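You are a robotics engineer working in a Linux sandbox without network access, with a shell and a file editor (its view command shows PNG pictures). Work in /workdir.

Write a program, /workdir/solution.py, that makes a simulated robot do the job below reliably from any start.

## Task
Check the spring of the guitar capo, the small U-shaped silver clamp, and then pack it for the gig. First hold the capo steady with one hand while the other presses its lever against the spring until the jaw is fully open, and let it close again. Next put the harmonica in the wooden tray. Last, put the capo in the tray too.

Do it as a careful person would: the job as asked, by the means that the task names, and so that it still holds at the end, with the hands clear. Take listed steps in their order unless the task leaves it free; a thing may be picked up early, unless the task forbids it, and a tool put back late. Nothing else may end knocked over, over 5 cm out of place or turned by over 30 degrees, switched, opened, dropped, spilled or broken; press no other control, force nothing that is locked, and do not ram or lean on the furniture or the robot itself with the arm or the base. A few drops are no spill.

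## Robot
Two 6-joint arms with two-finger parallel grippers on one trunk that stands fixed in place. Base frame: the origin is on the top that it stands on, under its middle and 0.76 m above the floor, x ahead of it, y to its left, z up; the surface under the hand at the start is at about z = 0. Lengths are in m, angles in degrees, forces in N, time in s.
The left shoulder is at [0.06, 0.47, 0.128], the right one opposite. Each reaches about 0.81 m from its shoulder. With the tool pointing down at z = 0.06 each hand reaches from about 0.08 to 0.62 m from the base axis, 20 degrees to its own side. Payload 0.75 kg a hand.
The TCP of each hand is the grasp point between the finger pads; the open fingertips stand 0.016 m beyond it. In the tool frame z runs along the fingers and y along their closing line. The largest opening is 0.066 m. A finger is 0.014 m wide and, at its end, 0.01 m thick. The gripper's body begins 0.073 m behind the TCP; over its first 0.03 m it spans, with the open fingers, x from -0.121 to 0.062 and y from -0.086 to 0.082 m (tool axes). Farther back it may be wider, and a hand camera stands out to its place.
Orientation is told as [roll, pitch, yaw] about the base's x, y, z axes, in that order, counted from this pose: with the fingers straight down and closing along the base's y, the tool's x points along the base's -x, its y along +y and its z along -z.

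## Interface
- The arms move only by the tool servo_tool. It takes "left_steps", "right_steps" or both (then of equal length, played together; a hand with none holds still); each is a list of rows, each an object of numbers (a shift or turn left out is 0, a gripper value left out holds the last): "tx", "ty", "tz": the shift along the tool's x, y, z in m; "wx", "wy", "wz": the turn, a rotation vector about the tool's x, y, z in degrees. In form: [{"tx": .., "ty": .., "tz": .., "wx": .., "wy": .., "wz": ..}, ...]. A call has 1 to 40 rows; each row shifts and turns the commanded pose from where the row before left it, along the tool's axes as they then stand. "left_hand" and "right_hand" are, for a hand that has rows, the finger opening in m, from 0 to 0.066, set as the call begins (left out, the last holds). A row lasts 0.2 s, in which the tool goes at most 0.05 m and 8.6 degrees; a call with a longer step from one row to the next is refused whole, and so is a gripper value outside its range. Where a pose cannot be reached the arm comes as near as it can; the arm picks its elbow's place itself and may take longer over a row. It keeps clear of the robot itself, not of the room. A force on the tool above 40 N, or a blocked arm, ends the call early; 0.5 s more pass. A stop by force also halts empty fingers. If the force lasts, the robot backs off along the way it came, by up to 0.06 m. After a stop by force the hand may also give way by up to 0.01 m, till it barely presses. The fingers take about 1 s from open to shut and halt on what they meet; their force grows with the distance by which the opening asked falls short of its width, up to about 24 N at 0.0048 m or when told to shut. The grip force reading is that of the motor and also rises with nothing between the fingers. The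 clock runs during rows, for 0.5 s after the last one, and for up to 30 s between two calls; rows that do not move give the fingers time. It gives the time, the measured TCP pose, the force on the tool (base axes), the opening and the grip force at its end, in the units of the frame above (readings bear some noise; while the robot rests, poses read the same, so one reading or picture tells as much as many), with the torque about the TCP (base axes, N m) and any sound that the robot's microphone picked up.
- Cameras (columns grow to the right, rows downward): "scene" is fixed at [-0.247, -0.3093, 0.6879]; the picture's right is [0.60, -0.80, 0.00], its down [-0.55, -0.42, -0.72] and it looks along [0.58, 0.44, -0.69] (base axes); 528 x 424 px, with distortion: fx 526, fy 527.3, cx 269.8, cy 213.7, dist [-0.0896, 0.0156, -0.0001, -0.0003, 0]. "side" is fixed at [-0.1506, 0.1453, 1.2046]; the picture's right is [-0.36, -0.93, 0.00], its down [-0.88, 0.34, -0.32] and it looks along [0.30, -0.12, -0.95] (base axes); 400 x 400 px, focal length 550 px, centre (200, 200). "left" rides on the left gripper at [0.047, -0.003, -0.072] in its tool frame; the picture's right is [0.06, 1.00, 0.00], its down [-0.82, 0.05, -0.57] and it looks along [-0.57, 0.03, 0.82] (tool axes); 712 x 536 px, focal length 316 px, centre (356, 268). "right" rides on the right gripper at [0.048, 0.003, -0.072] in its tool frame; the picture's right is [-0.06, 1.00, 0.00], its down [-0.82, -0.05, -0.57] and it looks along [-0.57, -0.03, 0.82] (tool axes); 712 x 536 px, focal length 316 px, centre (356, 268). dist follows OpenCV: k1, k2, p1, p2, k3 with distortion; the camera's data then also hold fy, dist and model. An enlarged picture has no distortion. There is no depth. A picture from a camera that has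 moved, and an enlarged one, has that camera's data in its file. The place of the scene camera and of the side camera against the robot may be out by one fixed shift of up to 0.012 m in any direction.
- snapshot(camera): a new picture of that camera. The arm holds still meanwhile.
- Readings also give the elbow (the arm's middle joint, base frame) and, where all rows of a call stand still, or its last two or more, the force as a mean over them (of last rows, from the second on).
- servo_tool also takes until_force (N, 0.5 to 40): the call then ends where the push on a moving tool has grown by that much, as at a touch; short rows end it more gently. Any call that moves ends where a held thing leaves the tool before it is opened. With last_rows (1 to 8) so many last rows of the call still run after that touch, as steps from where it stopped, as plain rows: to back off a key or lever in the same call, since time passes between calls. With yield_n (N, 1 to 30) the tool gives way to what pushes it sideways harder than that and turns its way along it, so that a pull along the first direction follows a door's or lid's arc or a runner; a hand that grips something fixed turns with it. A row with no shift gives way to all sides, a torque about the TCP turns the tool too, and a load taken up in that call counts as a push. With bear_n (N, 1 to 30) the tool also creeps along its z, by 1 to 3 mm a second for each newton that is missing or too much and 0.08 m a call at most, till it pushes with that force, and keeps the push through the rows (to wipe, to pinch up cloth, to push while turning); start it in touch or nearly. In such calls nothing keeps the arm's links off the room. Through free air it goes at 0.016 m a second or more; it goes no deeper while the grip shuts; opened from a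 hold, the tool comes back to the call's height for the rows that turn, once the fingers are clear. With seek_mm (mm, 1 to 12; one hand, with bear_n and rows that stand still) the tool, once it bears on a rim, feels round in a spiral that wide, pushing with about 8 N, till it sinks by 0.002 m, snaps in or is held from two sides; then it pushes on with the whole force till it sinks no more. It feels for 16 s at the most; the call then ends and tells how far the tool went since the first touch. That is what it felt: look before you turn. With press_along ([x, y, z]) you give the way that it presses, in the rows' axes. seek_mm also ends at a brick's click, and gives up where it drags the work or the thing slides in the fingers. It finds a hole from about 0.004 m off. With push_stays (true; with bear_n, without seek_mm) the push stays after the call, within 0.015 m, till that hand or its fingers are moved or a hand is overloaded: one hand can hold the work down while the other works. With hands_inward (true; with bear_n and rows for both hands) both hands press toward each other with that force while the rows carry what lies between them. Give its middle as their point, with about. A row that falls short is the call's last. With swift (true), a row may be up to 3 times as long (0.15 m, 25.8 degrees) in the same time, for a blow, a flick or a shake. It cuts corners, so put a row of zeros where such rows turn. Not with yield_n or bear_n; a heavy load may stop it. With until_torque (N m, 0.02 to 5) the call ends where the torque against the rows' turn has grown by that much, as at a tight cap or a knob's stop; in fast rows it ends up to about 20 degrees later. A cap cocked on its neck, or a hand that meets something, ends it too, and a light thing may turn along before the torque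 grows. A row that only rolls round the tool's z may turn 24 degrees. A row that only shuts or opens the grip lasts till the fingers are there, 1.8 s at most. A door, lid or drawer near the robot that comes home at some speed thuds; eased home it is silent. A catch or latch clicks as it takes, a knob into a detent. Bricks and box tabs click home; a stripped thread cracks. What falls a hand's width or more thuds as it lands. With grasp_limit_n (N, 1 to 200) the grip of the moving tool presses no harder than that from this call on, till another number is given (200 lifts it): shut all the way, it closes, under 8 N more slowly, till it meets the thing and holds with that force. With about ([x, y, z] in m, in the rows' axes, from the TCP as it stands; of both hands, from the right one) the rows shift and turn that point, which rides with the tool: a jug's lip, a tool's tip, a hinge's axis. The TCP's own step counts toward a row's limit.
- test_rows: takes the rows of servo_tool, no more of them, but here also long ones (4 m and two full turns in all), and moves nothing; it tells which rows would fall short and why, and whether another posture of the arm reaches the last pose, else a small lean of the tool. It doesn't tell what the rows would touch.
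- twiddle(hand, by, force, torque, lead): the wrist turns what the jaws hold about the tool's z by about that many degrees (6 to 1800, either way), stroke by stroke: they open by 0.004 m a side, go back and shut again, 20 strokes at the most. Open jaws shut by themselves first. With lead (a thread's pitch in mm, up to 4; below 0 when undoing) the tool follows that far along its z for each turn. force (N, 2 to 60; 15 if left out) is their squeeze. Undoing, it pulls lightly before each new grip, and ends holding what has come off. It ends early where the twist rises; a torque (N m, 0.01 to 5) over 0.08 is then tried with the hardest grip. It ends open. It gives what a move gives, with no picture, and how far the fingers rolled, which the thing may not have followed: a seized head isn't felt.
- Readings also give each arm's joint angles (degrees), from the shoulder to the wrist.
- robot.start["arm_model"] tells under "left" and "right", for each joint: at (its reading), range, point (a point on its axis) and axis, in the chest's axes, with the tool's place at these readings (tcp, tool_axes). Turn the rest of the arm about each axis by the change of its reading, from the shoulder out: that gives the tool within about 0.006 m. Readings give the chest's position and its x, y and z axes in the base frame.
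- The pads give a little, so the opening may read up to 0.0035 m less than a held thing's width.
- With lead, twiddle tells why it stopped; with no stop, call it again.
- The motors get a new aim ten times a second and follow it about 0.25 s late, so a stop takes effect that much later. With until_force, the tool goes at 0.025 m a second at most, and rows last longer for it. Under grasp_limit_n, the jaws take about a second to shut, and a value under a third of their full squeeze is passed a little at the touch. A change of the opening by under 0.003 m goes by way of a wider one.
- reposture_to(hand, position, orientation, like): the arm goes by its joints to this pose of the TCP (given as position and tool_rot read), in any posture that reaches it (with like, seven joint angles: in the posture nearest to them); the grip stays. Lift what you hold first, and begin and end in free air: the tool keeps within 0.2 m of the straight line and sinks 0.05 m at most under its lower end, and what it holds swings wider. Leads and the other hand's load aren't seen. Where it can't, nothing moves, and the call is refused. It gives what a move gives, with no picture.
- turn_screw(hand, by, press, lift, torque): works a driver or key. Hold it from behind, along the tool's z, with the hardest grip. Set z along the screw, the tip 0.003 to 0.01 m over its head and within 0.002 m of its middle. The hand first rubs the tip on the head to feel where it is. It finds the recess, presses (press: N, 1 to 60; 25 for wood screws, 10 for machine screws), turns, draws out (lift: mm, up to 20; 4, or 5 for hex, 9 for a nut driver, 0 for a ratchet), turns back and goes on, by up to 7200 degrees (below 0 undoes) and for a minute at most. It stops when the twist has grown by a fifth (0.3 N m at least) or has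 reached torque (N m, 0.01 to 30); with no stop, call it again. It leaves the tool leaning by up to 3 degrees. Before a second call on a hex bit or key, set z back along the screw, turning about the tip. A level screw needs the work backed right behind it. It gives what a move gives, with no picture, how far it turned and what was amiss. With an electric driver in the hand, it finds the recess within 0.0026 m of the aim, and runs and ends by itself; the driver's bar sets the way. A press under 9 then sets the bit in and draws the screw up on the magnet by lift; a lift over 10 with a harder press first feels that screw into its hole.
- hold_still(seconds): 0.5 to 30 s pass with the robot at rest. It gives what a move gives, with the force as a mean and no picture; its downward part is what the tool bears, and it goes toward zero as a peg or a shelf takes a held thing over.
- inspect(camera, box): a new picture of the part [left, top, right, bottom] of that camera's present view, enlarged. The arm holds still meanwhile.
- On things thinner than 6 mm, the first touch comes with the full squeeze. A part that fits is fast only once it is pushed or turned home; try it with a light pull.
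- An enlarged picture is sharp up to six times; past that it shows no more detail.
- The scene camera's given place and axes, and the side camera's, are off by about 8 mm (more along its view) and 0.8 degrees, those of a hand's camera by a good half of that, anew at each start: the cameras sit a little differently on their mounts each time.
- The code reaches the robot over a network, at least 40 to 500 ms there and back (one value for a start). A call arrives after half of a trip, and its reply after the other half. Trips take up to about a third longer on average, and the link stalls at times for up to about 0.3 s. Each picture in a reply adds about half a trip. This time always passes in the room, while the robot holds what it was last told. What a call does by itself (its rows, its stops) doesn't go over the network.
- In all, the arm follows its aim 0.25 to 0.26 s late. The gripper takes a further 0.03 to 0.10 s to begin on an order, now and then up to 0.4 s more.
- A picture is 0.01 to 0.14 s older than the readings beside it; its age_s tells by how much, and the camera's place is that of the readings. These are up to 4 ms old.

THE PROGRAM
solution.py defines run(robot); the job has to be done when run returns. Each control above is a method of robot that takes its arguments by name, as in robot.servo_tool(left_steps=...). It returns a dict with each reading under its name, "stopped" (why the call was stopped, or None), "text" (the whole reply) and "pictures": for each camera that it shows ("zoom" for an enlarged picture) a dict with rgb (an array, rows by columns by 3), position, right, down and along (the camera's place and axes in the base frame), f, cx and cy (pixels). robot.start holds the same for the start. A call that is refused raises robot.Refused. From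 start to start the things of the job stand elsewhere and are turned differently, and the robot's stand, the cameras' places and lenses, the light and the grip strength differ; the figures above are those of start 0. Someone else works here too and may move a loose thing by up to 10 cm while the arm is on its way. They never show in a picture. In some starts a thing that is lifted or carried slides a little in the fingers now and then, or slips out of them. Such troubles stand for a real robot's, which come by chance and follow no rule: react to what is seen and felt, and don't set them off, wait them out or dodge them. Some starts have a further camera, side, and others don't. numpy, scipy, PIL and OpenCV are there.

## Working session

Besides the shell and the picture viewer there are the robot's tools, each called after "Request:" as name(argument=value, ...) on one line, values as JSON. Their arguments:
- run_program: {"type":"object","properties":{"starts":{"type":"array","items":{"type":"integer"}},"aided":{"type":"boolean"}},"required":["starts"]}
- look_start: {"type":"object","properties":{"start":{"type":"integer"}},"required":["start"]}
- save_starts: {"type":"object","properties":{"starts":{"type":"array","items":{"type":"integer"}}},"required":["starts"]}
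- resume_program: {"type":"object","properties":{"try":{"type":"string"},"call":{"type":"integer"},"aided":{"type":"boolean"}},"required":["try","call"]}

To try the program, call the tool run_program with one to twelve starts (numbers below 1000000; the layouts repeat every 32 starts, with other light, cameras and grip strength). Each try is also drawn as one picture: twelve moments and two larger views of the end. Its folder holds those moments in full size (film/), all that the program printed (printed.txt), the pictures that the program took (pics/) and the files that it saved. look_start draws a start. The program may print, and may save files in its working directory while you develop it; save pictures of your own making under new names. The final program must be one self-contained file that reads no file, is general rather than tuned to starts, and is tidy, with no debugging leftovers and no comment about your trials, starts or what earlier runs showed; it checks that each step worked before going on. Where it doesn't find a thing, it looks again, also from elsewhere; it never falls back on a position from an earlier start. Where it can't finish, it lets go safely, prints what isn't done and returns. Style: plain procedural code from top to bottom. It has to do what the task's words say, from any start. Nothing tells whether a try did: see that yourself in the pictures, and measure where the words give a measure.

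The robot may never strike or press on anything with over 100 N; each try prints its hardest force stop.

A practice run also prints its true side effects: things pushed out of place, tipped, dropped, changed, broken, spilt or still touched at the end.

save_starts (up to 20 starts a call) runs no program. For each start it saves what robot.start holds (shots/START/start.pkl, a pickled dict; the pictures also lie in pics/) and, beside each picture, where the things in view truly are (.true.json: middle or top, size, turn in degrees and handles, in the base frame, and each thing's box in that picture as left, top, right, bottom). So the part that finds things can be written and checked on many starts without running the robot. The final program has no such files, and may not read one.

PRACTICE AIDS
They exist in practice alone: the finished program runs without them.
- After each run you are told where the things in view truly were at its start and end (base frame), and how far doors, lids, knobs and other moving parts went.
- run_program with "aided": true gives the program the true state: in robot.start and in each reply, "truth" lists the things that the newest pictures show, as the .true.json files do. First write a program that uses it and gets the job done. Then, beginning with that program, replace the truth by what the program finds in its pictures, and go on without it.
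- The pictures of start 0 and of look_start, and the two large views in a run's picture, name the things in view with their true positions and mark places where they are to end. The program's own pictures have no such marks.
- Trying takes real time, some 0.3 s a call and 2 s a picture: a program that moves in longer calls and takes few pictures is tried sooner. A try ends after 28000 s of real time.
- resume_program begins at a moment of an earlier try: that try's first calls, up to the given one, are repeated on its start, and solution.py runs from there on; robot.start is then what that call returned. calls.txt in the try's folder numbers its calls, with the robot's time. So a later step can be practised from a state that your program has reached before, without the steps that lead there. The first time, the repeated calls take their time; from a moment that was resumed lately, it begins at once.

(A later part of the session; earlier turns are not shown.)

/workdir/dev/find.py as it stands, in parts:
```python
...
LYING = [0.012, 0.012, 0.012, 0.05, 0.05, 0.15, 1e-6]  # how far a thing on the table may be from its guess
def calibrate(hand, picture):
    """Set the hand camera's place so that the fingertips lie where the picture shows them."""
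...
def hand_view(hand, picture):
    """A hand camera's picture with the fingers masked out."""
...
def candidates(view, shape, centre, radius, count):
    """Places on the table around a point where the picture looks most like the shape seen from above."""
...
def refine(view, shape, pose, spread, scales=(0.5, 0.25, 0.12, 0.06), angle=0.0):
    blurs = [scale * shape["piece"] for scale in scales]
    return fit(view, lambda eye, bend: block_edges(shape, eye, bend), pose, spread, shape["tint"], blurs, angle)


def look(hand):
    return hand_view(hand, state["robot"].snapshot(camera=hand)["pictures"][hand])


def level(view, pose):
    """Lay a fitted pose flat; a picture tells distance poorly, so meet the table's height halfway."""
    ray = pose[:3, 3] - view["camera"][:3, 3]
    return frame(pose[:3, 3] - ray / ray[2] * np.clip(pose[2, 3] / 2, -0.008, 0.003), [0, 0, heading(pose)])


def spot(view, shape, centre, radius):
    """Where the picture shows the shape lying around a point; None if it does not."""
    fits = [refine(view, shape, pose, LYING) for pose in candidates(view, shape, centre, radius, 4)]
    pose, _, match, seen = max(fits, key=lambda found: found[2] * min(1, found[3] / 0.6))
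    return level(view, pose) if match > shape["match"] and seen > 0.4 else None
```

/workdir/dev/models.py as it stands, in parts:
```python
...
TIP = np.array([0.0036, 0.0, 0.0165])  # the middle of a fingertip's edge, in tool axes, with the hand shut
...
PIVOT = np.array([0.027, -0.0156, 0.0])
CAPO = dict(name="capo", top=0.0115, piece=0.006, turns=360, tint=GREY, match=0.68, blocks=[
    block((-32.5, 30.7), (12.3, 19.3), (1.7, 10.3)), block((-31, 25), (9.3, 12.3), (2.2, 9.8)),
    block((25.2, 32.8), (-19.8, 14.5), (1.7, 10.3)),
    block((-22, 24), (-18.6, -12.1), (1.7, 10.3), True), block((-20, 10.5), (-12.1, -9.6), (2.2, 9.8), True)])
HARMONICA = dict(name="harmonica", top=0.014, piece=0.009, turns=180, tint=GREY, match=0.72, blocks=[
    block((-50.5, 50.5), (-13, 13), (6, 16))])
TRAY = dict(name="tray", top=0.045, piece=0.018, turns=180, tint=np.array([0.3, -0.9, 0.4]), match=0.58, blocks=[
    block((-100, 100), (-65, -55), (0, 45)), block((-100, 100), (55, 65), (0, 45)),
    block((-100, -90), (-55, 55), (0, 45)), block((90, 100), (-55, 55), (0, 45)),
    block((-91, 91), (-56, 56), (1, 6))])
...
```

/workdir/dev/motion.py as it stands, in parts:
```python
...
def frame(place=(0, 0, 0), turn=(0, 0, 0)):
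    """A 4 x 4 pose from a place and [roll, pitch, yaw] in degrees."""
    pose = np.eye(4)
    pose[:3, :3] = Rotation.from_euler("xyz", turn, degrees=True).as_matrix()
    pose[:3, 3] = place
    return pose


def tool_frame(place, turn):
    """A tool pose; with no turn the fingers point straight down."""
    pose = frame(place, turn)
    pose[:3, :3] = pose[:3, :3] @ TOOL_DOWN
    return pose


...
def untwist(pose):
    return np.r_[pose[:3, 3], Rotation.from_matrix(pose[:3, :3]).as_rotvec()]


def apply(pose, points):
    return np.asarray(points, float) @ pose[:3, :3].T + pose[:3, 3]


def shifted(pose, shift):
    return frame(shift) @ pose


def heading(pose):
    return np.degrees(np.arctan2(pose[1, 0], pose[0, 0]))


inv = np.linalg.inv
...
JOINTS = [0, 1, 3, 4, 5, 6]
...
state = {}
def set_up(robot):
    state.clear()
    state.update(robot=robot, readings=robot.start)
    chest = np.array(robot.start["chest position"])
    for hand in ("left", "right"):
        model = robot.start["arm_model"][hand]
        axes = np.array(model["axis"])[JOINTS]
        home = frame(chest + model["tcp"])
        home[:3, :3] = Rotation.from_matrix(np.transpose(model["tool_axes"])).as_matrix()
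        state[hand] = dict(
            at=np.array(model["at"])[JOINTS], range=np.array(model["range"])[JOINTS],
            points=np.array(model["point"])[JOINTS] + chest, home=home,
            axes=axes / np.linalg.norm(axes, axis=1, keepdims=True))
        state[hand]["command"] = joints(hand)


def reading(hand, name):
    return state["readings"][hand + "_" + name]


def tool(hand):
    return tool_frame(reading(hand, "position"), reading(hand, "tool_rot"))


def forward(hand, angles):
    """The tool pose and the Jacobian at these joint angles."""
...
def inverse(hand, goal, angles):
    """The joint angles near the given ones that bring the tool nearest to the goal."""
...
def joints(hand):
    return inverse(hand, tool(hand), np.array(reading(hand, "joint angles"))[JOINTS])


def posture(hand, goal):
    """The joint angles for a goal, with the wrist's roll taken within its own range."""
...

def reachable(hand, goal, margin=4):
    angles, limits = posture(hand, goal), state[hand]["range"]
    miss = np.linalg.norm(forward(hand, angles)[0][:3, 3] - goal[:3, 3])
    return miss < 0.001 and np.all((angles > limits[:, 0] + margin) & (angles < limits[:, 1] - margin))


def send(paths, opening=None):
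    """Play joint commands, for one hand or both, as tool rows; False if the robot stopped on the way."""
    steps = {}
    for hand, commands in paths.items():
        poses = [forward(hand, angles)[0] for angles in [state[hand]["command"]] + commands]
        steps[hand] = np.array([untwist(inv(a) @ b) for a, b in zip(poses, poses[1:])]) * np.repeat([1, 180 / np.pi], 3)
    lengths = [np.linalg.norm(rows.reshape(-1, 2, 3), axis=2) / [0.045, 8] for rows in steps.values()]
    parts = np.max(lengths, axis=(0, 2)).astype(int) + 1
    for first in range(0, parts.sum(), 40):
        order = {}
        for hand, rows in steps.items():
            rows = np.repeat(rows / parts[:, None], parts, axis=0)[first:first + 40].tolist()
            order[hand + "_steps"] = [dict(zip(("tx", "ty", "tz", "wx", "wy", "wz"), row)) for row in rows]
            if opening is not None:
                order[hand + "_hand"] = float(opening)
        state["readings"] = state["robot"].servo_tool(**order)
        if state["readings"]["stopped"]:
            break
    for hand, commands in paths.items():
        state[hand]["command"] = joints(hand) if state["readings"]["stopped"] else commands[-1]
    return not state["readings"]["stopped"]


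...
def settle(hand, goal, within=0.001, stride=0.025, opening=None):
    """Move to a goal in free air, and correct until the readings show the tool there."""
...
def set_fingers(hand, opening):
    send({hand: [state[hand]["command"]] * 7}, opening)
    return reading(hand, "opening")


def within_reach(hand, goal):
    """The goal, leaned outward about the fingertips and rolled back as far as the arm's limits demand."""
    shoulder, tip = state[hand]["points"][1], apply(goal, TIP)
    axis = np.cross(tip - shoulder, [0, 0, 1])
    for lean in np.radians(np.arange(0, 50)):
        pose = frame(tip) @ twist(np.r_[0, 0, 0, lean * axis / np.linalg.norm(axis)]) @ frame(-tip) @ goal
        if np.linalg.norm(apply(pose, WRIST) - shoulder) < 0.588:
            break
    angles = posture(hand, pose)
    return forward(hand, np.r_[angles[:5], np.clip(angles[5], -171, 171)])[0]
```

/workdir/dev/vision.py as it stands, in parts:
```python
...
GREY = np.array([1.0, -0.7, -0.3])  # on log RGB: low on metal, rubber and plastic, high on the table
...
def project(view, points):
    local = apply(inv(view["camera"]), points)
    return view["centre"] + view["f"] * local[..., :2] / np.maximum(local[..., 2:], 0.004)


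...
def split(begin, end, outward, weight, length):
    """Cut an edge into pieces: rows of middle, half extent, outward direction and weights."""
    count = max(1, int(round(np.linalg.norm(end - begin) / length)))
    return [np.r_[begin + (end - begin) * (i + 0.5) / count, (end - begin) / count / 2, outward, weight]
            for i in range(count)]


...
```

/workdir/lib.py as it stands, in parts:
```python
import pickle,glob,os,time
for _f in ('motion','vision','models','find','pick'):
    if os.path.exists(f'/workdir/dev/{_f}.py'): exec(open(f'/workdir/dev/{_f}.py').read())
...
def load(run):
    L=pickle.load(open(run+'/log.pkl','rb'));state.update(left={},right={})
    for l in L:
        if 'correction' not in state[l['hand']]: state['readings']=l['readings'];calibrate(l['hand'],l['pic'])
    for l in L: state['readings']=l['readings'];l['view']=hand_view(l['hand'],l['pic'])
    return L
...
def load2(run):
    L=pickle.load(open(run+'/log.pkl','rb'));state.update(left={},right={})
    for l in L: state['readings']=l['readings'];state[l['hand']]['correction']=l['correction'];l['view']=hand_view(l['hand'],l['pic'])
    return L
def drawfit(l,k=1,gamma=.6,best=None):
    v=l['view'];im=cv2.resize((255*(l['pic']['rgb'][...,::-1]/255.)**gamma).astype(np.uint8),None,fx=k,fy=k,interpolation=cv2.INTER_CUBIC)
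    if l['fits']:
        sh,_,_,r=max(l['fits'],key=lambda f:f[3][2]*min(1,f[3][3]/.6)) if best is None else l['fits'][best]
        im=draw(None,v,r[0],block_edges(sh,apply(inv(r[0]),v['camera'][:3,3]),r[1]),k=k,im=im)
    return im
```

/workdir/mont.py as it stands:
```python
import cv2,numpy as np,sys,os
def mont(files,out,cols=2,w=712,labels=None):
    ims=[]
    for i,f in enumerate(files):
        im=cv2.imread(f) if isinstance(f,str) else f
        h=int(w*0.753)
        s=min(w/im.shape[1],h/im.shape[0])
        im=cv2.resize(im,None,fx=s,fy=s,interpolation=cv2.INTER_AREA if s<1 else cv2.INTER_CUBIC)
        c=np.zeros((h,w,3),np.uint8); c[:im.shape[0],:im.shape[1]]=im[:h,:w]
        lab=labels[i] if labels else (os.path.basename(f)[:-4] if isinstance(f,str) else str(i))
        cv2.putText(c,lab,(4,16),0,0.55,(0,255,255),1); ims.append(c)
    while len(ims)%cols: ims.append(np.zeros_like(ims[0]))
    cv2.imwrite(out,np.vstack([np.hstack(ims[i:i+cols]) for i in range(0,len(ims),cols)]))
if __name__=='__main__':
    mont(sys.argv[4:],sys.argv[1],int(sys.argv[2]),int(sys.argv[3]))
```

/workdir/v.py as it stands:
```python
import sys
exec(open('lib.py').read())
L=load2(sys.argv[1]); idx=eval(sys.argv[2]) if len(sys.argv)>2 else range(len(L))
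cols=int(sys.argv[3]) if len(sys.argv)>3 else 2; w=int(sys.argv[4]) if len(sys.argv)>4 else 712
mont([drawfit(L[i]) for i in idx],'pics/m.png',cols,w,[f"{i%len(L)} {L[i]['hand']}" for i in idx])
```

```bash
cd /workdir && python - <<'E'
s=open('dev/motion.py').read()
s=s.replace('''    angles = posture(hand, pose)
    return forward(hand, np.r_[angles[:5], np.clip(angles[5], -171, 171)])[0]
''','''    angles, roll = posture(hand, pose), joints(hand)[5]
    if abs(angles[5]) > 175 and abs(roll) > 165:
        angles[5] = roll * 2
    return forward(hand, np.r_[angles[:5], np.clip(angles[5], -171, 171)])[0]
''')
a=s.index('def reachable(');b=s.index('def send(')
s=s[:a]+s[b:]
s=s.replace('''axes=axes / np.linalg.norm(axes, axis=1, keepdims=True))''','''axes=axes / np.linalg.norm(axes, axis=1, keepdims=True), thing=None)''')
s=s.replace('''range=np.array(model["range"])[JOINTS],''','')
s=s.replace('at=np.array(model["at"])[JOINTS], \n','at=np.array(model["at"])[JOINTS],\n')
open('dev/motion.py','w').write(s)

s=open('dev/models.py').read()
s=s.replace('CAPO = dict(name="capo", top=0.0115, piece=0.006, turns=360, tint=GREY, match=0.68, blocks=[','CAPO = dict(name="capo", top=0.0115, tall=0.012, piece=0.006, turns=360, tint=GREY, match=0.68, blocks=[')
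s=s.replace('top=0.014, piece','top=0.014, tall=0.021, piece').replace('top=0.045, piece','top=0.045, tall=0.045, piece')
open('dev/models.py','w').write(s)

s=open('dev/find.py').read()
s=s.replace('''def look(hand):
    return hand_view(hand, state["robot"].snapshot(camera=hand)["pictures"][hand])
''','''def best_fit(view, shape, guesses, spread, scales=(0.5, 0.25, 0.12, 0.06), angles=(0.0,)):
    fits = [refine(view, shape, pose, spread, scales, angle) for pose in guesses for angle in angles]
    return max(fits, key=lambda found: found[2] * min(1, found[3] / 0.5))


def look(hand):
    return hand_view(hand, state["robot"].snapshot(camera=hand)["pictures"][hand])


def look_past(hand):
    """A look with the thing in the hand masked out as well."""
    view = look(hand)
    if state[hand]["thing"]:
        for span, _ in state[hand]["thing"]["blocks"]:
            corners = box_points(span + [[-0.003], [0.003]], 2)
            hull = cv2.convexHull(project(view, apply(tool(hand) @ state[hand]["held"], corners)).astype(np.int32))
            cv2.fillConvexPoly(view["clear"], hull, 0)
    return view
''')
s=s.replace('''    fits = [refine(view, shape, pose, LYING) for pose in candidates(view, shape, centre, radius, 4)]
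    pose, _, match, seen = max(fits, key=lambda found: found[2] * min(1, found[3] / 0.6))
''','''    pose, _, match, seen = best_fit(view, shape, candidates(view, shape, centre, radius, 4), LYING)
''')
open('dev/find.py','w').write(s)

s=open('dev/models.py').read()
s+='''

def box_points(span, count):
    return np.stack(np.meshgrid(*np.linspace(*span, count).T), axis=-1).reshape(-1, 3)


def finger_points(opening):
    """Points on the backs of both fingers, in tool axes."""
    return np.array([TIP + [wide * 0.0051 + slope * back, side * (opening / 2 + 0.47 * back), -back]
                     for side in (-1, 1) for wide, slope in ((1, 0.2), (-1, -0.34)) for back in np.arange(0, 0.055, 0.005)])


def clearance(points, pose, spans):
    """How far each set of points stays from some boxes; below zero where it enters one."""
    local = apply(inv(pose), points)
    return np.min([np.maximum(low - local, local - high).max(axis=-1).min(axis=-1) for low, high in spans], axis=0)
'''
open('dev/models.py','w').write(s)
E
cat > dev/pick.py <<'E'

# ---------------------------------------------------------------- picking up and setting down

LOOKOUTS = dict(
    capo=[(0.34, -0.12), (0.46, -0.12), (0.22, -0.12), (0.40, 0.02), (0.38, -0.28)],
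    harmonica=[(0.20, 0.25), (0.32, 0.25), (0.10, 0.22), (0.40, 0.12), (0.25, 0.08)],
    tray=[(0.17, 0.03), (0.25, 0.03), (0.18, 0.14), (0.20, -0.08)])
PARKED = dict(left=tool_frame([0.30, 0.32, 0.22], [0, 0, 0]), right=tool_frame([0.38, -0.24, 0.22], [0, 0, 0]))
WALLS = [span for span, _ in TRAY["blocks"][:4]]
CAPO_GRIP = tool_frame([0.009, 0.0143, 0.002], [0, 0, 0]) @ frame(-TIP)
BENCH = frame([0.41, -0.12, 0.0], [0, 0, 0])  # free table in front of the right arm


def rise(hand, height):
    lack = height - tool(hand)[2, 3]
    if lack > 0.005:
        move(hand, within_reach(hand, shifted(tool(hand), [0, 0, lack])))


def park(hand):
    rise(hand, 0.15)
    move(hand, PARKED[hand], stride=0.035)


def look_down(hand, x, y, height=0.23):
    rise(hand, 0.12)
    move(hand, within_reach(hand, tool_frame([x - 0.02, y, height], [0, 0, 0])), stride=0.035)
    return look_past(hand)


def search(hand, shape):
    """Look for a thing from above: over its last known place first, then from several other places."""
    name = shape["name"]
    for x, y in ([state[name][:2, 3]] if name in state else []) + LOOKOUTS[name]:
        pose = spot(look_down(hand, x, y), shape, (x + 0.03, y), 0.22)
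        if pose is not None:
            state[name] = pose
            return pose
    return None


def nearest_turn(pose, old):
    """Of a pose and the same turned half round, the one that is closer to an older one."""
    return pose if pose[:3, 0] @ old[:3, 0] > 0 else pose @ frame(turn=[0, 0, 180])


def harmonica_grip(hand, pose):
    """A grip across the harmonica that keeps the fingers off the tray and the wrist near its middle."""
    options = []
    for turn, lean, along in np.ndindex(2, 5, 3):
        lean, along = 7 * (lean - 2), 0.015 * (along - 1)
        grip = tool_frame([along, 0, 0.007], [lean, 0, 180 * turn]) @ frame(-TIP)
        room = clearance(apply(pose @ grip, finger_points(0.044)), state["tray"], WALLS)
        cost = abs(lean) / 7 + abs(along) / 0.012 - min(room, 0.007) / 0.001
        options.append((cost + abs(posture(hand, pose @ grip)[5]) / 1000, len(options), grip))
    return min(options)[2]


def come_down(hand, shape, grip, opening):
    """Lower the open fingers around a lying thing in stages, looking again at each; False if it is lost."""
    name = shape["name"]
    for gap in (0.08, 0.03, 0.005):
        last, near = state[name], gap < 0.01
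        hover = within_reach(hand, shifted(last @ grip, [0, 0, shape["tall"] + gap - apply(grip, TIP)[2]]))
        settle(hand, hover, 0.0012 if near else 0.003, opening=opening if near else 0.05)
        found = spot(look(hand), shape, last[:2, 3], 0.03)
        if found is None:
            return False
        state[name] = nearest_turn(found, last) if shape["turns"] < 360 else found
        change = inv(last) @ state[name]
        if abs(heading(change)) > 15 or np.linalg.norm(change[:2, 3]) > (0.008 if near else 0.03):
            return False
    return move(hand, within_reach(hand, state[name] @ grip), free=False)


def holding(hand):
    """Whether the fingers still have the thing; if it has slipped out, note where to look for it."""
    arm = state[hand]
    if arm["thing"] and reading(hand, "opening") < 0.004:
        state[arm["thing"]["name"]] = tool(hand) @ arm["held"]
        arm["thing"] = None
    return arm["thing"] is not None


def measure_held(hand, others=()):
    """Measure in a picture how the thing sits in the fingers."""
    arm = state[hand]
    if not holding(hand):
        return False
    tilts = [frame(TIP) @ frame(turn=[0, tilt, 0]) @ frame(-TIP) for tilt in (0, -12, 12, -25, 25)]
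    guesses = [tool(hand) @ tilt @ held for held in (arm["held"], *others) for tilt in tilts]
    pose, _, match, _ = best_fit(look(hand), dict(arm["thing"], tint=None), guesses,
                                 [0.005, 0.002, 0.003, 0.05, 0.1, 0.05, 1e-6])
    if match > 0.75:
        arm["held"] = inv(tool(hand)) @ pose
    return holding(hand)


def pick_up(hand, shape):
    """Find a thing, grip it and lift it a little; nothing to do if the hand has it already."""
    name = shape["name"]
    for _ in range(6):
        if holding(hand):
            break
        if search(hand, shape) is None:
            return False
        grip, opening = (CAPO_GRIP, 0.02) if shape is CAPO else (harmonica_grip(hand, state[name]), 0.044)
        if not come_down(hand, shape, grip, opening):
            set_fingers(hand, opening)
            continue
        if not 0.3 * opening < set_fingers(hand, 0) < 0.72 * opening:
            set_fingers(hand, opening)
            continue
        state[hand].update(thing=shape, held=inv(tool(hand)) @ state[name])
        move(hand, within_reach(hand, shifted(tool(hand), [0, 0, 0.03])), stride=0.012)
        measure_held(hand, [inv(grip)])
    return holding(hand)


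def carry(hand, place, height, within=0.004):
    """Bring the held thing level over a place, at a height above it."""
    for _ in range(2):
        if holding(hand) and settle(hand, within_reach(hand, shifted(place, [0, 0, height]) @ inv(state[hand]["held"])),
                                    within, stride=0.018):
            break
    return holding(hand)


def set_down(hand, place):
    """Lower the held thing onto a place, open the fingers a little and lift them away."""
    arm = state[hand]
    if carry(hand, place, 0.012, 0.002):
        move(hand, within_reach(hand, place @ inv(arm["held"])), stride=0.006, free=False)
    if holding(hand):
        state[arm["thing"]["name"]], arm["thing"] = place, None
        set_fingers(hand, reading(hand, "opening") + 0.009)
    rise(hand, 0.12)
E
cat > dev/job.py <<'E'

# ---------------------------------------------------------------- checking the spring

LIFTED_CAPO = dict(CAPO, tint=None)  # in the air its metal mirrors the table, so any edge counts
PRESENTED = tool_frame([0.41, -0.06, 0.095], [0, 55, -90])
PRESS = frame([-0.021, -0.001, 0.004], [0, 60, 0]) @ frame([0.002, 0, 0.0105] - TIP)  # the left tool in the capo's axes


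def jaw_angle():
    """The jaw's angle in degrees as the holding hand's camera shows it; None if it does not."""
    if not holding("right"):
        return None
    _, angle, match, _ = best_fit(look("right"), LIFTED_CAPO, [tool("right") @ state["right"]["held"]],
                                  [0.002] * 3 + [0.04, 0.06, 0.04, 0.06], (0.25, 0.12, 0.06), np.radians(np.arange(0, 26, 5)))
    return np.degrees(angle) if match > 0.8 else None


def well_held():
    error = untwist(CAPO_GRIP @ state["right"]["held"])
    return np.degrees(np.linalg.norm(error[3:])) < 14 and np.linalg.norm(error[:3]) < 0.009


def present_capo():
    """Hold the capo out to the left hand, open end up; if it sits askew, set it down and grip it anew."""
    for _ in range(5):
        if not pick_up("right", CAPO):
            return False
        if well_held():
            rise("right", 0.08)
            if holding("right"):
                settle("right", PRESENTED, 0.006, stride=0.018)
            if measure_held("right") and well_held():
                return True
        if holding("right"):
            rise("right", 0.07)
        if carry("right", BENCH, 0.05):
            set_down("right", BENCH)
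    return False


def enter_capo():
    """Guide the shut left fingers into the capo's U; gives the capo's pose as that hand sees it."""
    capo = tool("right") @ state["right"]["held"]
    move("left", tool_frame([0.38, 0.15, 0.2], [0, 0, -90]), stride=0.035, opening=0)
    for back, count, step in ((0.06, 2, 0.009), (0.033, 1, 0.004), (0.02, 0, 0)):
        settle("left", capo @ PRESS @ frame([0, 0, -back]), 0.003 if count > 1 else 0.0015)
        view, grid = look("left"), step * np.arange(-count, count + 1)
        guesses = [shifted(capo, view["camera"][:3, :2] @ [x, y]) for x in grid for y in grid]
        capo, _, match, _ = best_fit(view, LIFTED_CAPO, guesses, [0.004 + 0.002 * count] * 3 + [0.04] * 3 + [1e-6],
                                     (0.25, 0.12, 0.06))
        if match < 0.8:
            return None
    if not (measure_held("right") and well_held()):
        return None
    return capo if move("left", capo @ PRESS, stride=0.008) else None


def press_lever(capo):
    """Part the left fingers so that one presses the lever to its stop, then ease it back; gives the angle reached."""
    lead = state["left"]["command"] - joints("left")

    def part_fingers(opening):
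        along = frame([0, -np.clip(opening - 0.006, 0, 0.02) / 2, 0])
        send({"left": [inverse("left", capo @ along @ PRESS, joints("left")) + lead] * 5}, opening)
        return reading("left", "opening")

    asked, width, angle = 0.006, 0.0, None
    while asked < 0.046 and width < 0.032 and holding("right"):
        asked += 0.005
        before, width = width, part_fingers(asked)
        if asked > 0.02 and width - before < 0.0008:
            angle = jaw_angle()
            break
    for opening in np.linspace(width + 0.004, 0, 4):
        part_fingers(opening)
    return angle


def check_spring():
    for _ in range(5):
        if not present_capo():
            return False
        capo = enter_capo()
        opened = None if capo is None else press_lever(capo)
        move("left", tool("left") @ frame([0, 0, -0.07]), stride=0.015)
        closed = jaw_angle()
        move("left", tool_frame([0.36, 0.20, 0.2], [0, 0, -90]), stride=0.035)
        if opened is not None and opened > 22.5 and (closed is None or closed < 5):
            return True
    return False


# ---------------------------------------------------------------- packing

FLOOR = 0.006  # the height of the tray's floor
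CARRY = 0.062  # a thing this far above the floor clears the tray's rim
HARMONICA_PLACE = frame([-0.028, 0.005, FLOOR], [0, 0, 30])  # in the tray's axes; leaves a corner for the capo


def find_tray(hand):
    tray = search(hand, TRAY)
    if tray is not None:
        state["tray"] = nearest_turn(tray, np.eye(4))
    return tray is not None


def tray_is_there(hand):
    """Correct the tray's place from just above it; False if it does not show there."""
    view = look_past(hand)
    guesses = [state["tray"] @ frame([x, y, 0]) for x in (0, -0.012, 0.012) for y in (0, -0.012, 0.012)]
    pose, _, match, seen = best_fit(view, TRAY, guesses, [0.008, 0.008, 0.005, 0.04, 0.04, 0.05, 1e-6], (0.25, 0.12, 0.06))
    if match > TRAY["match"] and seen > 0.15:
        state["tray"] = level(view, pose)
    return match > TRAY["match"] and seen > 0.15


def capo_place():
    """The place on the tray's floor with the most room for the capo and the fingers around it."""
    grip = inv(state["right"]["held"])
    points = np.vstack([apply(grip, finger_points(0.018))] + [box_points(span, 3) for span, _ in CAPO["blocks"]])
    shifts = np.mgrid[-0.06:0.061:0.004, -0.036:0.037:0.004, FLOOR:1].reshape(3, -1).T
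    far = np.linalg.norm(apply(state["tray"], shifts) - state["right"]["points"][1], axis=1)
    options = []
    for yaw in range(-40, 141, 10):
        placed = apply(frame(turn=[0, 0, yaw]), points) + shifts[:, None]
        room = np.minimum(clearance(placed, np.eye(4), WALLS),
                          clearance(placed, state["packed"], [np.array([[-0.051, -0.014, -0.01], [0.051, 0.014, 0.021]])]))
        merit = room - 0.1 * np.maximum(far - 0.57, 0) - 1e-5 * abs(yaw - 50)
        options.append((merit.max(), yaw, shifts[merit.argmax()]))
    _, yaw, shift = max(options)
    return frame(shift, [0, 0, yaw])


def harmonica_place():
    grip = inv(state["left"]["held"])
    return nearest_turn(HARMONICA_PLACE, grip @ tool_frame([0, 0, 0], [0, 0, 0]))


def put_in_tray(hand, place):
    """Carry the held thing over its place (in the tray's axes), check that the tray is there, and set it down."""
    rise(hand, 0.09)
    for _ in range(3):
        if not (carry(hand, state["tray"] @ place, CARRY) and measure_held(hand)):
            return
        if tray_is_there(hand):
            if carry(hand, state["tray"] @ place, CARRY, 0.002):
                set_down(hand, state["tray"] @ place)
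            return
        if not find_tray(hand):
            return


def seen_in_tray(hand, shape):
    """The pose in the tray's axes at which a thing lies inside it; None if it is not seen there."""
    for ahead, height in ((-0.02, 0.19), (0.04, 0.19), (0.0, 0.25)):
        x, y = state["tray"][:2, 3]
        view = look_down(hand, x + ahead, y, height)
        tray = spot(view, TRAY, (x, y), 0.13)
        if tray is None:
            continue
        state["tray"] = nearest_turn(tray, np.eye(4))
        pose = spot(view, shape, tray[:2, 3], 0.08)
        if pose is not None:
            inside = inv(state["tray"]) @ pose
            outline = apply(inside, np.vstack([box_points(span, 2) for span, _ in shape["blocks"]]))
            if np.all(np.abs(outline[:, :2]) < [0.096, 0.061]):
                state[shape["name"]] = pose
                return frame([*inside[:2, 3], FLOOR], [0, 0, heading(inside)])
    return None


def pack(hand, shape, place):
    for _ in range(5):
        if not pick_up(hand, shape):
            return None
        put_in_tray(hand, place())
        if not holding(hand):
            pose = seen_in_tray(hand, shape)
            if pose is not None:
                return pose
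    return None


def pack_harmonica():
    carry("right", BENCH, 0.03)
    if not find_tray("left"):
        return False
    state["packed"] = pack("left", HARMONICA, harmonica_place)
    return state["packed"] is not None


def pack_capo():
    park("left")
    return pack("right", CAPO, capo_place) is not None


def let_go():
    """Set down whatever is still held, and take both hands away."""
    for hand, x, y in (("left", 0.38, 0.22), ("right", *BENCH[:2, 3])):
        if holding(hand):
            place = frame([x, y, 0], [0, 0, heading(tool(hand) @ state[hand]["held"])])
            rise(hand, 0.09)
            if carry(hand, place, CARRY):
                set_down(hand, place)
        park(hand)


def run(robot):
    set_up(robot)
    for hand in ("left", "right"):
        calibrate(hand, robot.start["pictures"][hand])
    steps = [("check the capo's spring", check_spring), ("put the harmonica in the tray", pack_harmonica),
             ("put the capo in the tray", pack_capo)]
    try:
        park("left")
        while steps and steps[0][1]():
            steps.pop(0)
    except robot.Refused as refusal:
        print("A call was refused:", refusal)
    try:
        let_go()
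    except robot.Refused as refusal:
        print("A call was refused:", refusal)
    print("Not done: " + "; ".join(name for name, _ in steps) if steps else "All done.")
E
cat > dev/dbg.py <<'E'

import pickle, time
np.set_printoptions(precision=4, suppress=True, linewidth=220)
LOG = []; DEPTH = [0]
def log(*a):
    with open('log.txt', 'a') as f: print('%6.1f' % state['readings']['t'], ' ' * DEPTH[0], *a, file=f)
def ps(p):
    if isinstance(p, np.ndarray) and p.shape == (4, 4):
        return '(%.1f %.1f %.1f | %.1f %.1f %.1f)' % (*(p[:3, 3] * 1000), *Rotation.from_matrix(p[:3, :3]).as_euler('xyz', degrees=True))
    if isinstance(p, dict): return p.get('name', 'view')
    if isinstance(p, float): return '%.4f' % p
    if isinstance(p, (list, tuple)) or callable(p): return '..'
    return str(p)
def true(name):
    for x in state.get('truth', []):
        if x['name'] == name and (name != 'capo jaw' or 'now' in x): return x
def look(hand):
    r = state['robot'].snapshot(camera=hand)
    for x in r.get('truth', []):
        state['truth'] = [x] + [y for y in state.get('truth', []) if not (y['name'] == x['name'] and ('centre' in y) == ('centre' in x))]
    LOG.append(dict(tag=str(len(LOG)), hand=hand, pic=r['pictures'][hand], fits=[], correction=state[hand]['correction'], thing=state[hand]['thing'], held=state[hand].get('held'),
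                    readings={k: v for k, v in state['readings'].items() if k not in ('pictures', 'text', 'truth')}, truth=list(r.get('truth', []))))
    view = hand_view(hand, r['pictures'][hand]); view['log'] = len(LOG) - 1
    return view
_best_fit = best_fit
def best_fit(view, shape, guesses, spread, *a, **k):
    r = _best_fit(view, shape, guesses, spread, *a, **k)
    LOG[view['log']]['fits'].append((shape, guesses, spread, r))
    t = true(dict(capo='guitar capo', harmonica='harmonica', tray='wooden tray')[shape['name']]); j = true('capo jaw')
    log('FIT', view['log'], shape['name'], ps(r[0]), 'jaw %.1f m %.2f s %.2f' % (np.degrees(r[1]), r[2], r[3]),
        *(['TRUE', t.get('centre'), t.get('yaw'), j and j['now']] if t else []))
    return r
_move = move
def move(hand, goal, *a, **k):
    ok = _move(hand, goal, *a, **k)
    log('move', hand, np.round(goal[:3, 3] * 1000).astype(int), 'err', np.round((tool(hand)[:3, 3] - goal[:3, 3]) * 1000, 1), '%.1f' % np.degrees(np.linalg.norm(untwist(inv(goal) @ tool(hand))[3:])), 'F', np.round(reading(hand, 'ft_force')).astype(int), 'open', reading(hand, 'opening'))
    return ok
_send = send
def send(paths, opening=None):
    ok = _send(paths, opening)
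    if not ok: log('STOPPED', state['readings']['stopped'])
    for h in paths:
        if opening is not None and abs(opening - state[h].get('asked', -1)) > 1e-6:
            state[h]['asked'] = opening; log('fingers', h, '%.4f' % opening, reading(h, 'opening'), reading(h, 'finger_force'))
    for line in state['readings']['text'].split('\n'):
        if 'sound' in line or 'thud' in line or 'heard' in line: log('SOUND', line)
    return ok
def traced(name):
    f = globals()[name]
    def g(*a, **k):
        log('>', name, *map(ps, a)); DEPTH[0] += 1
        r = f(*a, **k)
        DEPTH[0] -= 1
        log('<', name, ps(r), *(['held', ps(inv(state[a[0]]['held']))] if name == 'measure_held' else []))
        return r
    globals()[name] = g
for _n in 'search come_down measure_held pick_up set_down jaw_angle present_capo enter_capo press_lever check_spring tray_is_there capo_place put_in_tray seen_in_tray pack let_go harmonica_grip'.split():
    if _n in globals(): traced(_n)
_run = run
def run(robot):
    t0 = time.time()
    try: _run(robot)
    finally:
        for l in LOG: l['pic'] = dict(l['pic'], rgb=cv2.imencode('.png', l['pic']['rgb'])[1])
        pickle.dump(LOG, open('log.pkl', 'wb')); log('END real %.0f s' % (time.time() - t0), 'cal', state['left'].get('calibrated'), state['right'].get('calibrated'))
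E
cat > mk.sh <<'E'
cd /workdir; cat dev/motion.py dev/vision.py dev/models.py dev/find.py dev/pick.py dev/job.py "$@" > solution.py
E
python - <<'E'
s=open('/workdir/lib.py').read()
s=s.replace("'find','pick')","'find','pick','job')")
s=s.replace("""    for l in L: state['readings']=l['readings'];state[l['hand']]['correction']""","""    for l in L:
        if l['pic']['rgb'].ndim<3: l['pic']['rgb']=cv2.imdecode(l['pic']['rgb'],1)
    for l in L: state['readings']=l['readings'];state[l['hand']]['correction']""")
s=s.replace("""        sh,_,_,r=max(l['fits'],key=lambda f:f[3][2]*min(1,f[3][3]/.6)) if best is None else l['fits'][best]
        im=""","""      for sh,_,_,r in l['fits']:
        im=""")
open('/workdir/lib.py','w').write(s)
E
sh mk.sh dev/dbg.py; python -c "import solution"
```

```text
(no output)
```

Request:
run_program(starts=[0], aided=true)

```text
start 0: the program ran to its end; ended at 640 s after 220 calls; force stops 0; side effects: none; picture: runs/015_start0/film.png
truly, at the start (base frame, m): guitar capo middle [0.336, -0.143, 0.006], turned -36.0 degrees; capo jaw middle [0.328, -0.154, 0.006], turned to -0.0 degrees (shut 0.0, open 25.0); harmonica middle [0.209, 0.177, 0.011], turned 50.0 degrees; wooden tray top [0.17, 0.03, 0.006], turned 0.0 degrees; patch lead middle [0.258, -0.225, 0.011]; aa battery middle [0.3, 0.0, 0.007], turned 0.0 degrees; patch lead plug middle [0.199, -0.181, 0.018], turned -90.0 degrees; drive gain knob middle [0.166, -0.148, 0.043], turned to 135.0 degrees (shut 0.0, open 270.0); drive tone knob middle [0.166, -0.182, 0.043], turned to 135.0 degrees (shut 0.0, open 270.0); patch lead plug middle [0.199, -0.269, 0.018], turned -90.0 degrees; wooden tray middle [0.17, 0.03, 0.023], turned 0.0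 degrees; echo time knob middle [0.166, -0.268, 0.043], turned to 135.0 degrees (shut 0.0, open 270.0); echo mix knob middle [0.166, -0.302, 0.043], turned to 135.0 degrees (shut 0.0, open 270.0); drive pedal middle [0.13, -0.165, 0.018], turned -90.0 degrees; drive pedal footswitch middle [0.094, -0.165, 0.046], slid to -0.0 (shut 0.0, open 0.002); echo pedal middle [0.13, -0.285, 0.018], turned -90.0 degrees
truly, at the end (base frame, m): guitar capo middle [0.411, -0.12, 0.006], turned 0.0 degrees; capo jaw middle [0.411, -0.134, 0.006], turned to -0.0 degrees (shut 0.0, open 25.0); harmonica middle [0.377, 0.213, 0.011], turned -178.0 degrees; wooden tray top [0.17, 0.03, 0.006], turned 0.0 degrees; patch lead middle [0.258, -0.225, 0.011]; patch lead plug middle [0.199, -0.269, 0.018], turned -90.0 degrees; patch lead plug middle [0.199, -0.181, 0.018], turned -90.0 degrees; power strip switch middle [0.502, 0.365, 0.04], turned to 12.0 degrees (shut -12.0, open 12.0); echo time knob middle [0.166, -0.268, 0.043], turned to 135.0 degrees (shut 0.0, open 270.0); drive tone knob middle [0.166, -0.182, 0.043], turned to 135.0 degrees (shut 0.0, open 270.0); echo mix knob middle [0.166, -0.302, 0.043], turned to 135.0 degrees (shut 0.0, open 270.0); drive gain knob middle [0.166, -0.148, 0.043], turned to 135.0 degrees (shut 0.0, open 270.0); pick tin middle [0.27, 0.52, 0.012], turned 0.0 degrees; guitar pick middle [0.285, 0.521, 0.005], turned -180.0 degrees; guitar pick middle [0.255, 0.519, 0.005], turned 0.0 degrees; echo pedal middle [0.13, -0.285, 0.018], turned -90.0 degrees
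truly, parts that move: capo jaw turns from 0 (shut) to 25 (open) degrees: -0 at the start, -0 to 25 on the way, -0 at the end; drive gain knob turns from 0 (shut) to 270 (open) degrees: 135 at the start, 135 to 135 on the way, 135 at the end; drive tone knob turns from 0 (shut) to 270 (open) degrees: 135 at the start, 135 to 135 on the way, 135 at the end; echo time knob turns from 0 (shut) to 270 (open) degrees: 135 at the start, 135 to 135 on the way, 135 at the end; echo mix knob turns from 0 (shut) to 270 (open) degrees: 135 at the start, 135 to 135 on the way, 135 at the end; drive pedal footswitch slides from 0 (shut) to 2 (open) mm: -0 at the start, -0 to -0 on the way, -0 at the end; power strip switch turns from -12 (shut) to 12 (open) degrees: 12 at the start, 12 to 12 on the way, 12 at the end; echo pedal footswitch slides from 0 (shut) to 2 (open) mm: -0 at the start, -0 to -0 on the way, -0 at the end
Not done: put the harmonica in the tray; put the capo in the tray
```

```bash
cd /workdir && cut -c1-170 runs/015_start0/log.txt | sed -n '/> press_lever/,$p' | head -95; tail -1 runs/015_start0/log.txt
```

```text
  90.3   > press_lever (392.7 -47.6 93.1 | 0.3 55.5 -94.5)
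  92.0    fingers left 0.0110 0.0055 0.0
  93.6    fingers left 0.0160 0.0094 0.1
  95.3    fingers left 0.0210 0.0143 0.0
  96.9    fingers left 0.0260 0.0185 0.1
  96.9    SOUND heard: thud
 103.4    fingers left 0.0310 0.0195 0.1
 109.8    fingers left 0.0360 0.0195 0.0
 109.8    > jaw_angle
 109.8     FIT 13 capo (394.6 -39.3 87.1 | -4.1 50.2 -93.2) jaw 25.8 m 1.00 s 0.55 TRUE [0.399, -0.048, 0.093] -95.0 25.0
 109.8    < jaw_angle 25.7502
 112.4    fingers left 0.0235 0.0163 0.0
 114.1    fingers left 0.0157 0.0102 0.1
 115.7    fingers left 0.0078 0.0038 0.1
 117.5    fingers left 0.0000 0.0 18.6
 117.5   < press_lever 25.7502
 120.2   move left [397  28 144] err [-0.1 -1.2  1. ] 0.2 F [ 12 -11  -4] open 0.0
 120.2   > jaw_angle
 120.2    FIT 14 capo (393.2 -37.9 87.3 | -1.9 50.2 -91.1) jaw 0.8 m 1.00 s 0.54 TRUE [0.398, -0.047, 0.094] -92.0 -0.0
 120.2   < jaw_angle 0.8435
 126.0   move left [360 200 200] err [0.6 0.8 2.7] 0.6 F [11 -8  1] open 0.0
 126.0  < check_spring True
 131.8  move right [ 424 -106   47] err [-0.1 -1.1 -1.3] 0.4 F [-17 -16  -2] open 0.0091
 131.8  > search left tray
 138.8   move left [150  30 230] err [ 0.4 -0.1 -3.3] 0.7 F [ -4  19 -10] open 0.0
 138.8   FIT 15 tray (157.1 -100.6 10.3 | -3.0 -0.3 93.4) jaw -0.0 m 0.67 s 0.78 TRUE [0.17, 0.03, 0.023] 0.0 -0.0
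 138.8  < search (157.7 -102.0 7.3 | 0.0 0.0 93.4)
 138.8  > pack left harmonica ..
 138.8   > pick_up left harmonica
 138.8    > search left harmonica
 143.3     move left [180 250 230] err [-0.7 -0.1  3.6] 1.3 F [  4 -11   5] open 0.0
 143.3     FIT 16 harmonica (214.6 200.3 -10.6 | -0.8 0.4 44.8) jaw -0.0 m 0.79 s 1.00 TRUE [0.209, 0.177, 0.011] 50.0 -0.0
 143.3    < search (213.2 201.1 -5.3 | 0.0 0.0 44.8)
 143.3    > harmonica_grip left (213.2 201.1 -5.3 | 0.0 0.0 44.8)
 143.3    < harmonica_grip (-3.6 0.0 23.5 | 180.0 0.0 -0.0)
 143.3    > come_down left harmonica (-3.6 0.0 23.5 | 180.0 0.0 -0.0) 0.0440
 152.4     fingers left 0.0500 0.0495 0.0
 152.4     move left [211 199 112] err [-2.3  1.  -4.7] 0.7 F [ 2 -3  6] open 0.0495
 153.9     move left [211 199 112] err [-1.4  0.2  1.6] 0.1 F [ -2   0 -10] open 0.0495
 153.9     FIT 17 harmonica (213.4 191.9 -7.9 | 0.5 0.8 46.4) jaw -0.0 m 0.73 s 1.00 TRUE [0.209, 0.177, 0.011] 50.0 -0.0
 156.4     move left [211 190  64] err [ 0.4  1.1 -0.7] 0.5 F [ 1 -2  7] open 0.0495
 156.4     FIT 18 harmonica (214.3 188.9 -3.8 | -0.2 -1.6 46.4) jaw -0.0 m 0.95 s 1.00 TRUE [0.209, 0.177, 0.011] 50.0 -0.0
 158.7     fingers left 0.0440 0.0437 0.0
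 158.7     move left [212 187  41] err [-0.  -1.5 -1. ] 0.3 F [ 3 -2  6] open 0.0437
 160.2     move left [212 187  41] err [ 0.4 -0.9  2.1] 0.5 F [  4 -10  -5] open 0.0437
 161.7     move left [212 187  41] err [-1.   2.5 -2.8] 0.6 F [1 2 2] open 0.0437
 163.1     move left [212 187  41] err [-0.7  0.4  1.4] 0.3 F [  1   0 -10] open 0.0437
 164.6     move left [212 187  41] err [-0.4  1.2 -1.2] 0.4 F [-6  8  0] open 0.0437
 164.6     FIT 19 harmonica (214.2 187.7 -3.2 | 1.9 -2.9 46.8) jaw -0.0 m 0.94 s 1.00 TRUE [0.209, 0.177, 0.011] 50.0 -0.0
 166.8     move left [212 186  22] err [ 0.1 -0.1  1. ] 0.1 F [ 2 -2  6] open 0.0437
 166.8    < come_down True
 169.2    fingers left 0.0000 0.0272 23.6
 171.3    move left [212 185  52] err [-0.2 -0.7  1.1] 0.2 F [ -1   0 -10] open 0.0272
 171.3    > measure_held left ..
 171.3     FIT 20 harmonica (214.6 187.2 29.5 | 0.1 -0.1 47.2) jaw -0.0 m 1.00 s 0.64 TRUE [0.208, 0.177, 0.042] 50.0 -0.0
 171.3    < measure_held True held (-3.8 0.3 23.9 | 179.9 0.2 -0.5)
 171.3   < pick_up True
 171.3   > put_in_tray left (-28.0 5.0 6.0 | 0.0 0.0 -150.0)
 173.9    move left [212 185  90] err [-0.6  0.8 -0.7] 0.0 F [ 0  0 -9] open 0.0272
 179.5    move left [163 -77  99] err [ 1.2 -1.1 -5.6] 0.8 F [-5 31 -6] open 0.0272
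 181.0    move left [163 -77  99] err [ 0.2 -0.2 -4.7] 0.8 F [  6 -31   3] open 0.0272
 182.4    move left [163 -77  99] err [-0.3 -0.2 -0.4] 0.1 F [  6 -33   4] open 0.0272
 182.4    > measure_held left
 182.4     FIT 21 harmonica (160.4 -74.0 74.8 | -0.1 0.3 123.7) jaw -0.0 m 1.00 s 0.64 TRUE [0.153, -0.086, 0.089] 125.0 -0.0
 182.4    < measure_held True held (-4.0 -0.1 24.0 | -179.9 -0.0 -0.7)
 182.4    > tray_is_there left
 182.4     FIT 22 tray (152.3 -115.1 2.1 | -0.3 1.2 -91.2) jaw 0.0 m 0.48 s 0.31 TRUE [0.17, 0.03, 0.023] 0.0 -0.0
 182.4    < tray_is_there False
 182.4    > search left tray
 186.1     move left [163 -77 120] err [0.6 0.9 0.5] 0.1 F [ -1   5 -11] open 0.0272
 190.0     move left [137 -97 229] err [ 0.3 -0.3 -0.2] 0.2 F [  2 -10  -2] open 0.0272
 190.0     FIT 23 tray (127.4 -168.2 0.4 | 0.7 0.1 86.2) jaw 0.0 m 0.63 s 0.45 TRUE [0.17, 0.03, 0.023] 0.0 -0.0
 190.0    < search (127.5 -168.2 0.2 | 0.0 0.0 86.2)
 203.9    move left [ 118 -185   89] err [-0.6  0.   4.2] 0.2 F [-2 28 -3] open 0.0271
 205.4    move left [ 118 -185   89] err [ 0.7 -0.7 -1.3] 0.1 F [-3 13  0] open 0.0271
 205.4    > measure_held left
 205.4     FIT 24 harmonica (121.8 -200.1 67.7 | -9.8 -25.2 -61.9) jaw -0.0 m 1.00 s 0.71 TRUE [0.114, -0.204, 0.087] -58.0 -0.0
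 205.4    < measure_held True held (-4.0 -0.2 24.3 | -179.9 0.9 -0.4)
 205.4    > tray_is_there left
 205.4     FIT 25 tray (151.2 -186.9 -4.6 | 0.4 -0.3 89.6) jaw -0.0 m 0.50 s 0.32 TRUE None 0.0 -0.0
 205.4    < tray_is_there False
 205.4    > search left tray
 209.2     move left [ 119 -185  119] err [-0.   0.4 -7.2] 0.7 F [  1 -18  -1] open 0.0271
 222.4     move left [ 107 -159  227] err [0.2 1.3 2.8] 0.2 F [  0   4 -10] open 0.0271
 222.4     FIT 26 tray (187.5 -142.7 1.3 | 0.1 -0.9 -1.5) jaw -0.0 m 0.30 s 0.46 TRUE None 0.0 -0.0
 226.5     move left [150  30 230] err [ 0.7 -1.9  4.2] 1.2 F [  4 -20   5] open 0.0271
 226.5     FIT 27 tray (82.1 -156.2 11.5 | -0.9 -0.6 -2.8) jaw 0.0 m 0.72 s 0.41 TRUE [0.17, 0.03, 0.023] 0.0 -0.0
 226.5    < search (81.9 -158.0 8.5 | 0.0 0.0 -2.8)
 232.6    move left [  58 -145  100] err [ 0.6  3.7 -2.6] 0.8 F [ 1 19 -2] open 0.0271
 234.1    move left [  58 -145  100] err [ 0.3  1.1 -2.1] 0.3 F [-1 28 -5] open 0.0271
 234.1    > measure_held left
 234.1     FIT 28 harmonica (56.5 -153.1 73.0 | 14.0 -8.2 -154.4) jaw 0.0 m 1.00 s 0.82 TRUE [0.046, -0.16, 0.093] -153.0 -0.0
 234.1    < measure_held True held (-1.6 -1.3 26.1 | -179.8 2.0 0.1)
 234.1    > tray_is_there left
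 234.1     FIT 29 tray (72.9 -165.7 6.5 | -0.6 -0.0 -2.5) jaw 0.0 m 0.24 s 0.35 TRUE None 0.0 -0.0
 640.0  END real 663 s cal 0.9764632337258345 0.9643337375230217
```

```bash
cd /workdir && python v.py runs/015_start0 "[15,16,19,20,22,27]" 3 560
```

```text
(no output)
```

View /workdir/pics/m.png

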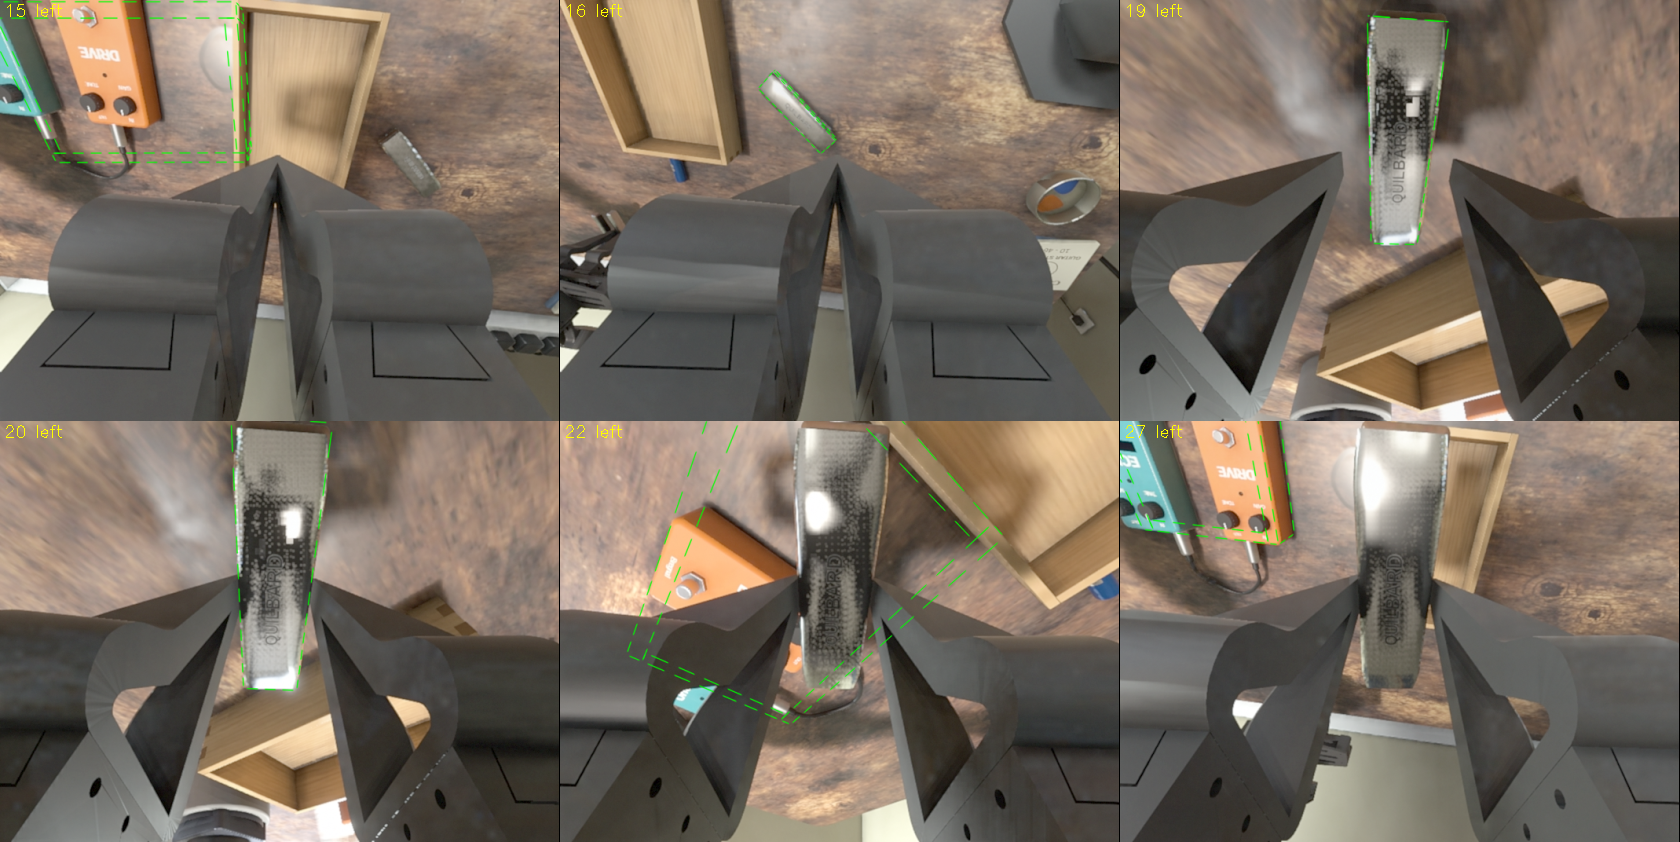

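```bash
cd /workdir && cat > t12.py <<'E'
exec(open('lib.py').read())
ims=[]
L=load2('runs/015_start0')
pics=[L[15]['pic']['rgb'],L[22]['pic']['rgb']]
for s in (7,11,14,23,24):
    L=pickle.load(open(glob.glob(f'runs/006_start{s}')[0]+'/log.pkl','rb'))
    if s==7: print([(l['tag'],l['hand']) for l in L])
    pics+=[l['pic']['rgb'] for l in L if 'tray' in l['tag']][:1]
pics.append(pickle.load(open('shots/5/start.pkl','rb'))['pictures']['scene']['rgb'])
for p in pics:
    c=np.log(cv2.GaussianBlur(p.astype(np.float32),(0,0),1.5)+6)
    a=c[...,0]-c[...,1];b=c[...,1]-c[...,2]
    t=b-0.75*a; t=t-np.median(t[:200])
    ims+=[p[...,::-1].copy(),cv2.applyColorMap(np.clip(128+t*500,0,255).astype(np.uint8),cv2.COLORMAP_JET)]
mont(ims,'pics/m.png',4,400)
E
python t12.py
```

```text
[('survey', 'right'), ('survey', 'left'), ('capo high', 'right'), ('capo low', 'right'), ('capo narrow', 'right'), ('shut', 'right'), ('harm high', 'left'), ('harm low', 'left'), ('tray high', 'left'), ('tray mid', 'left'), ('tray low', 'left')]
```

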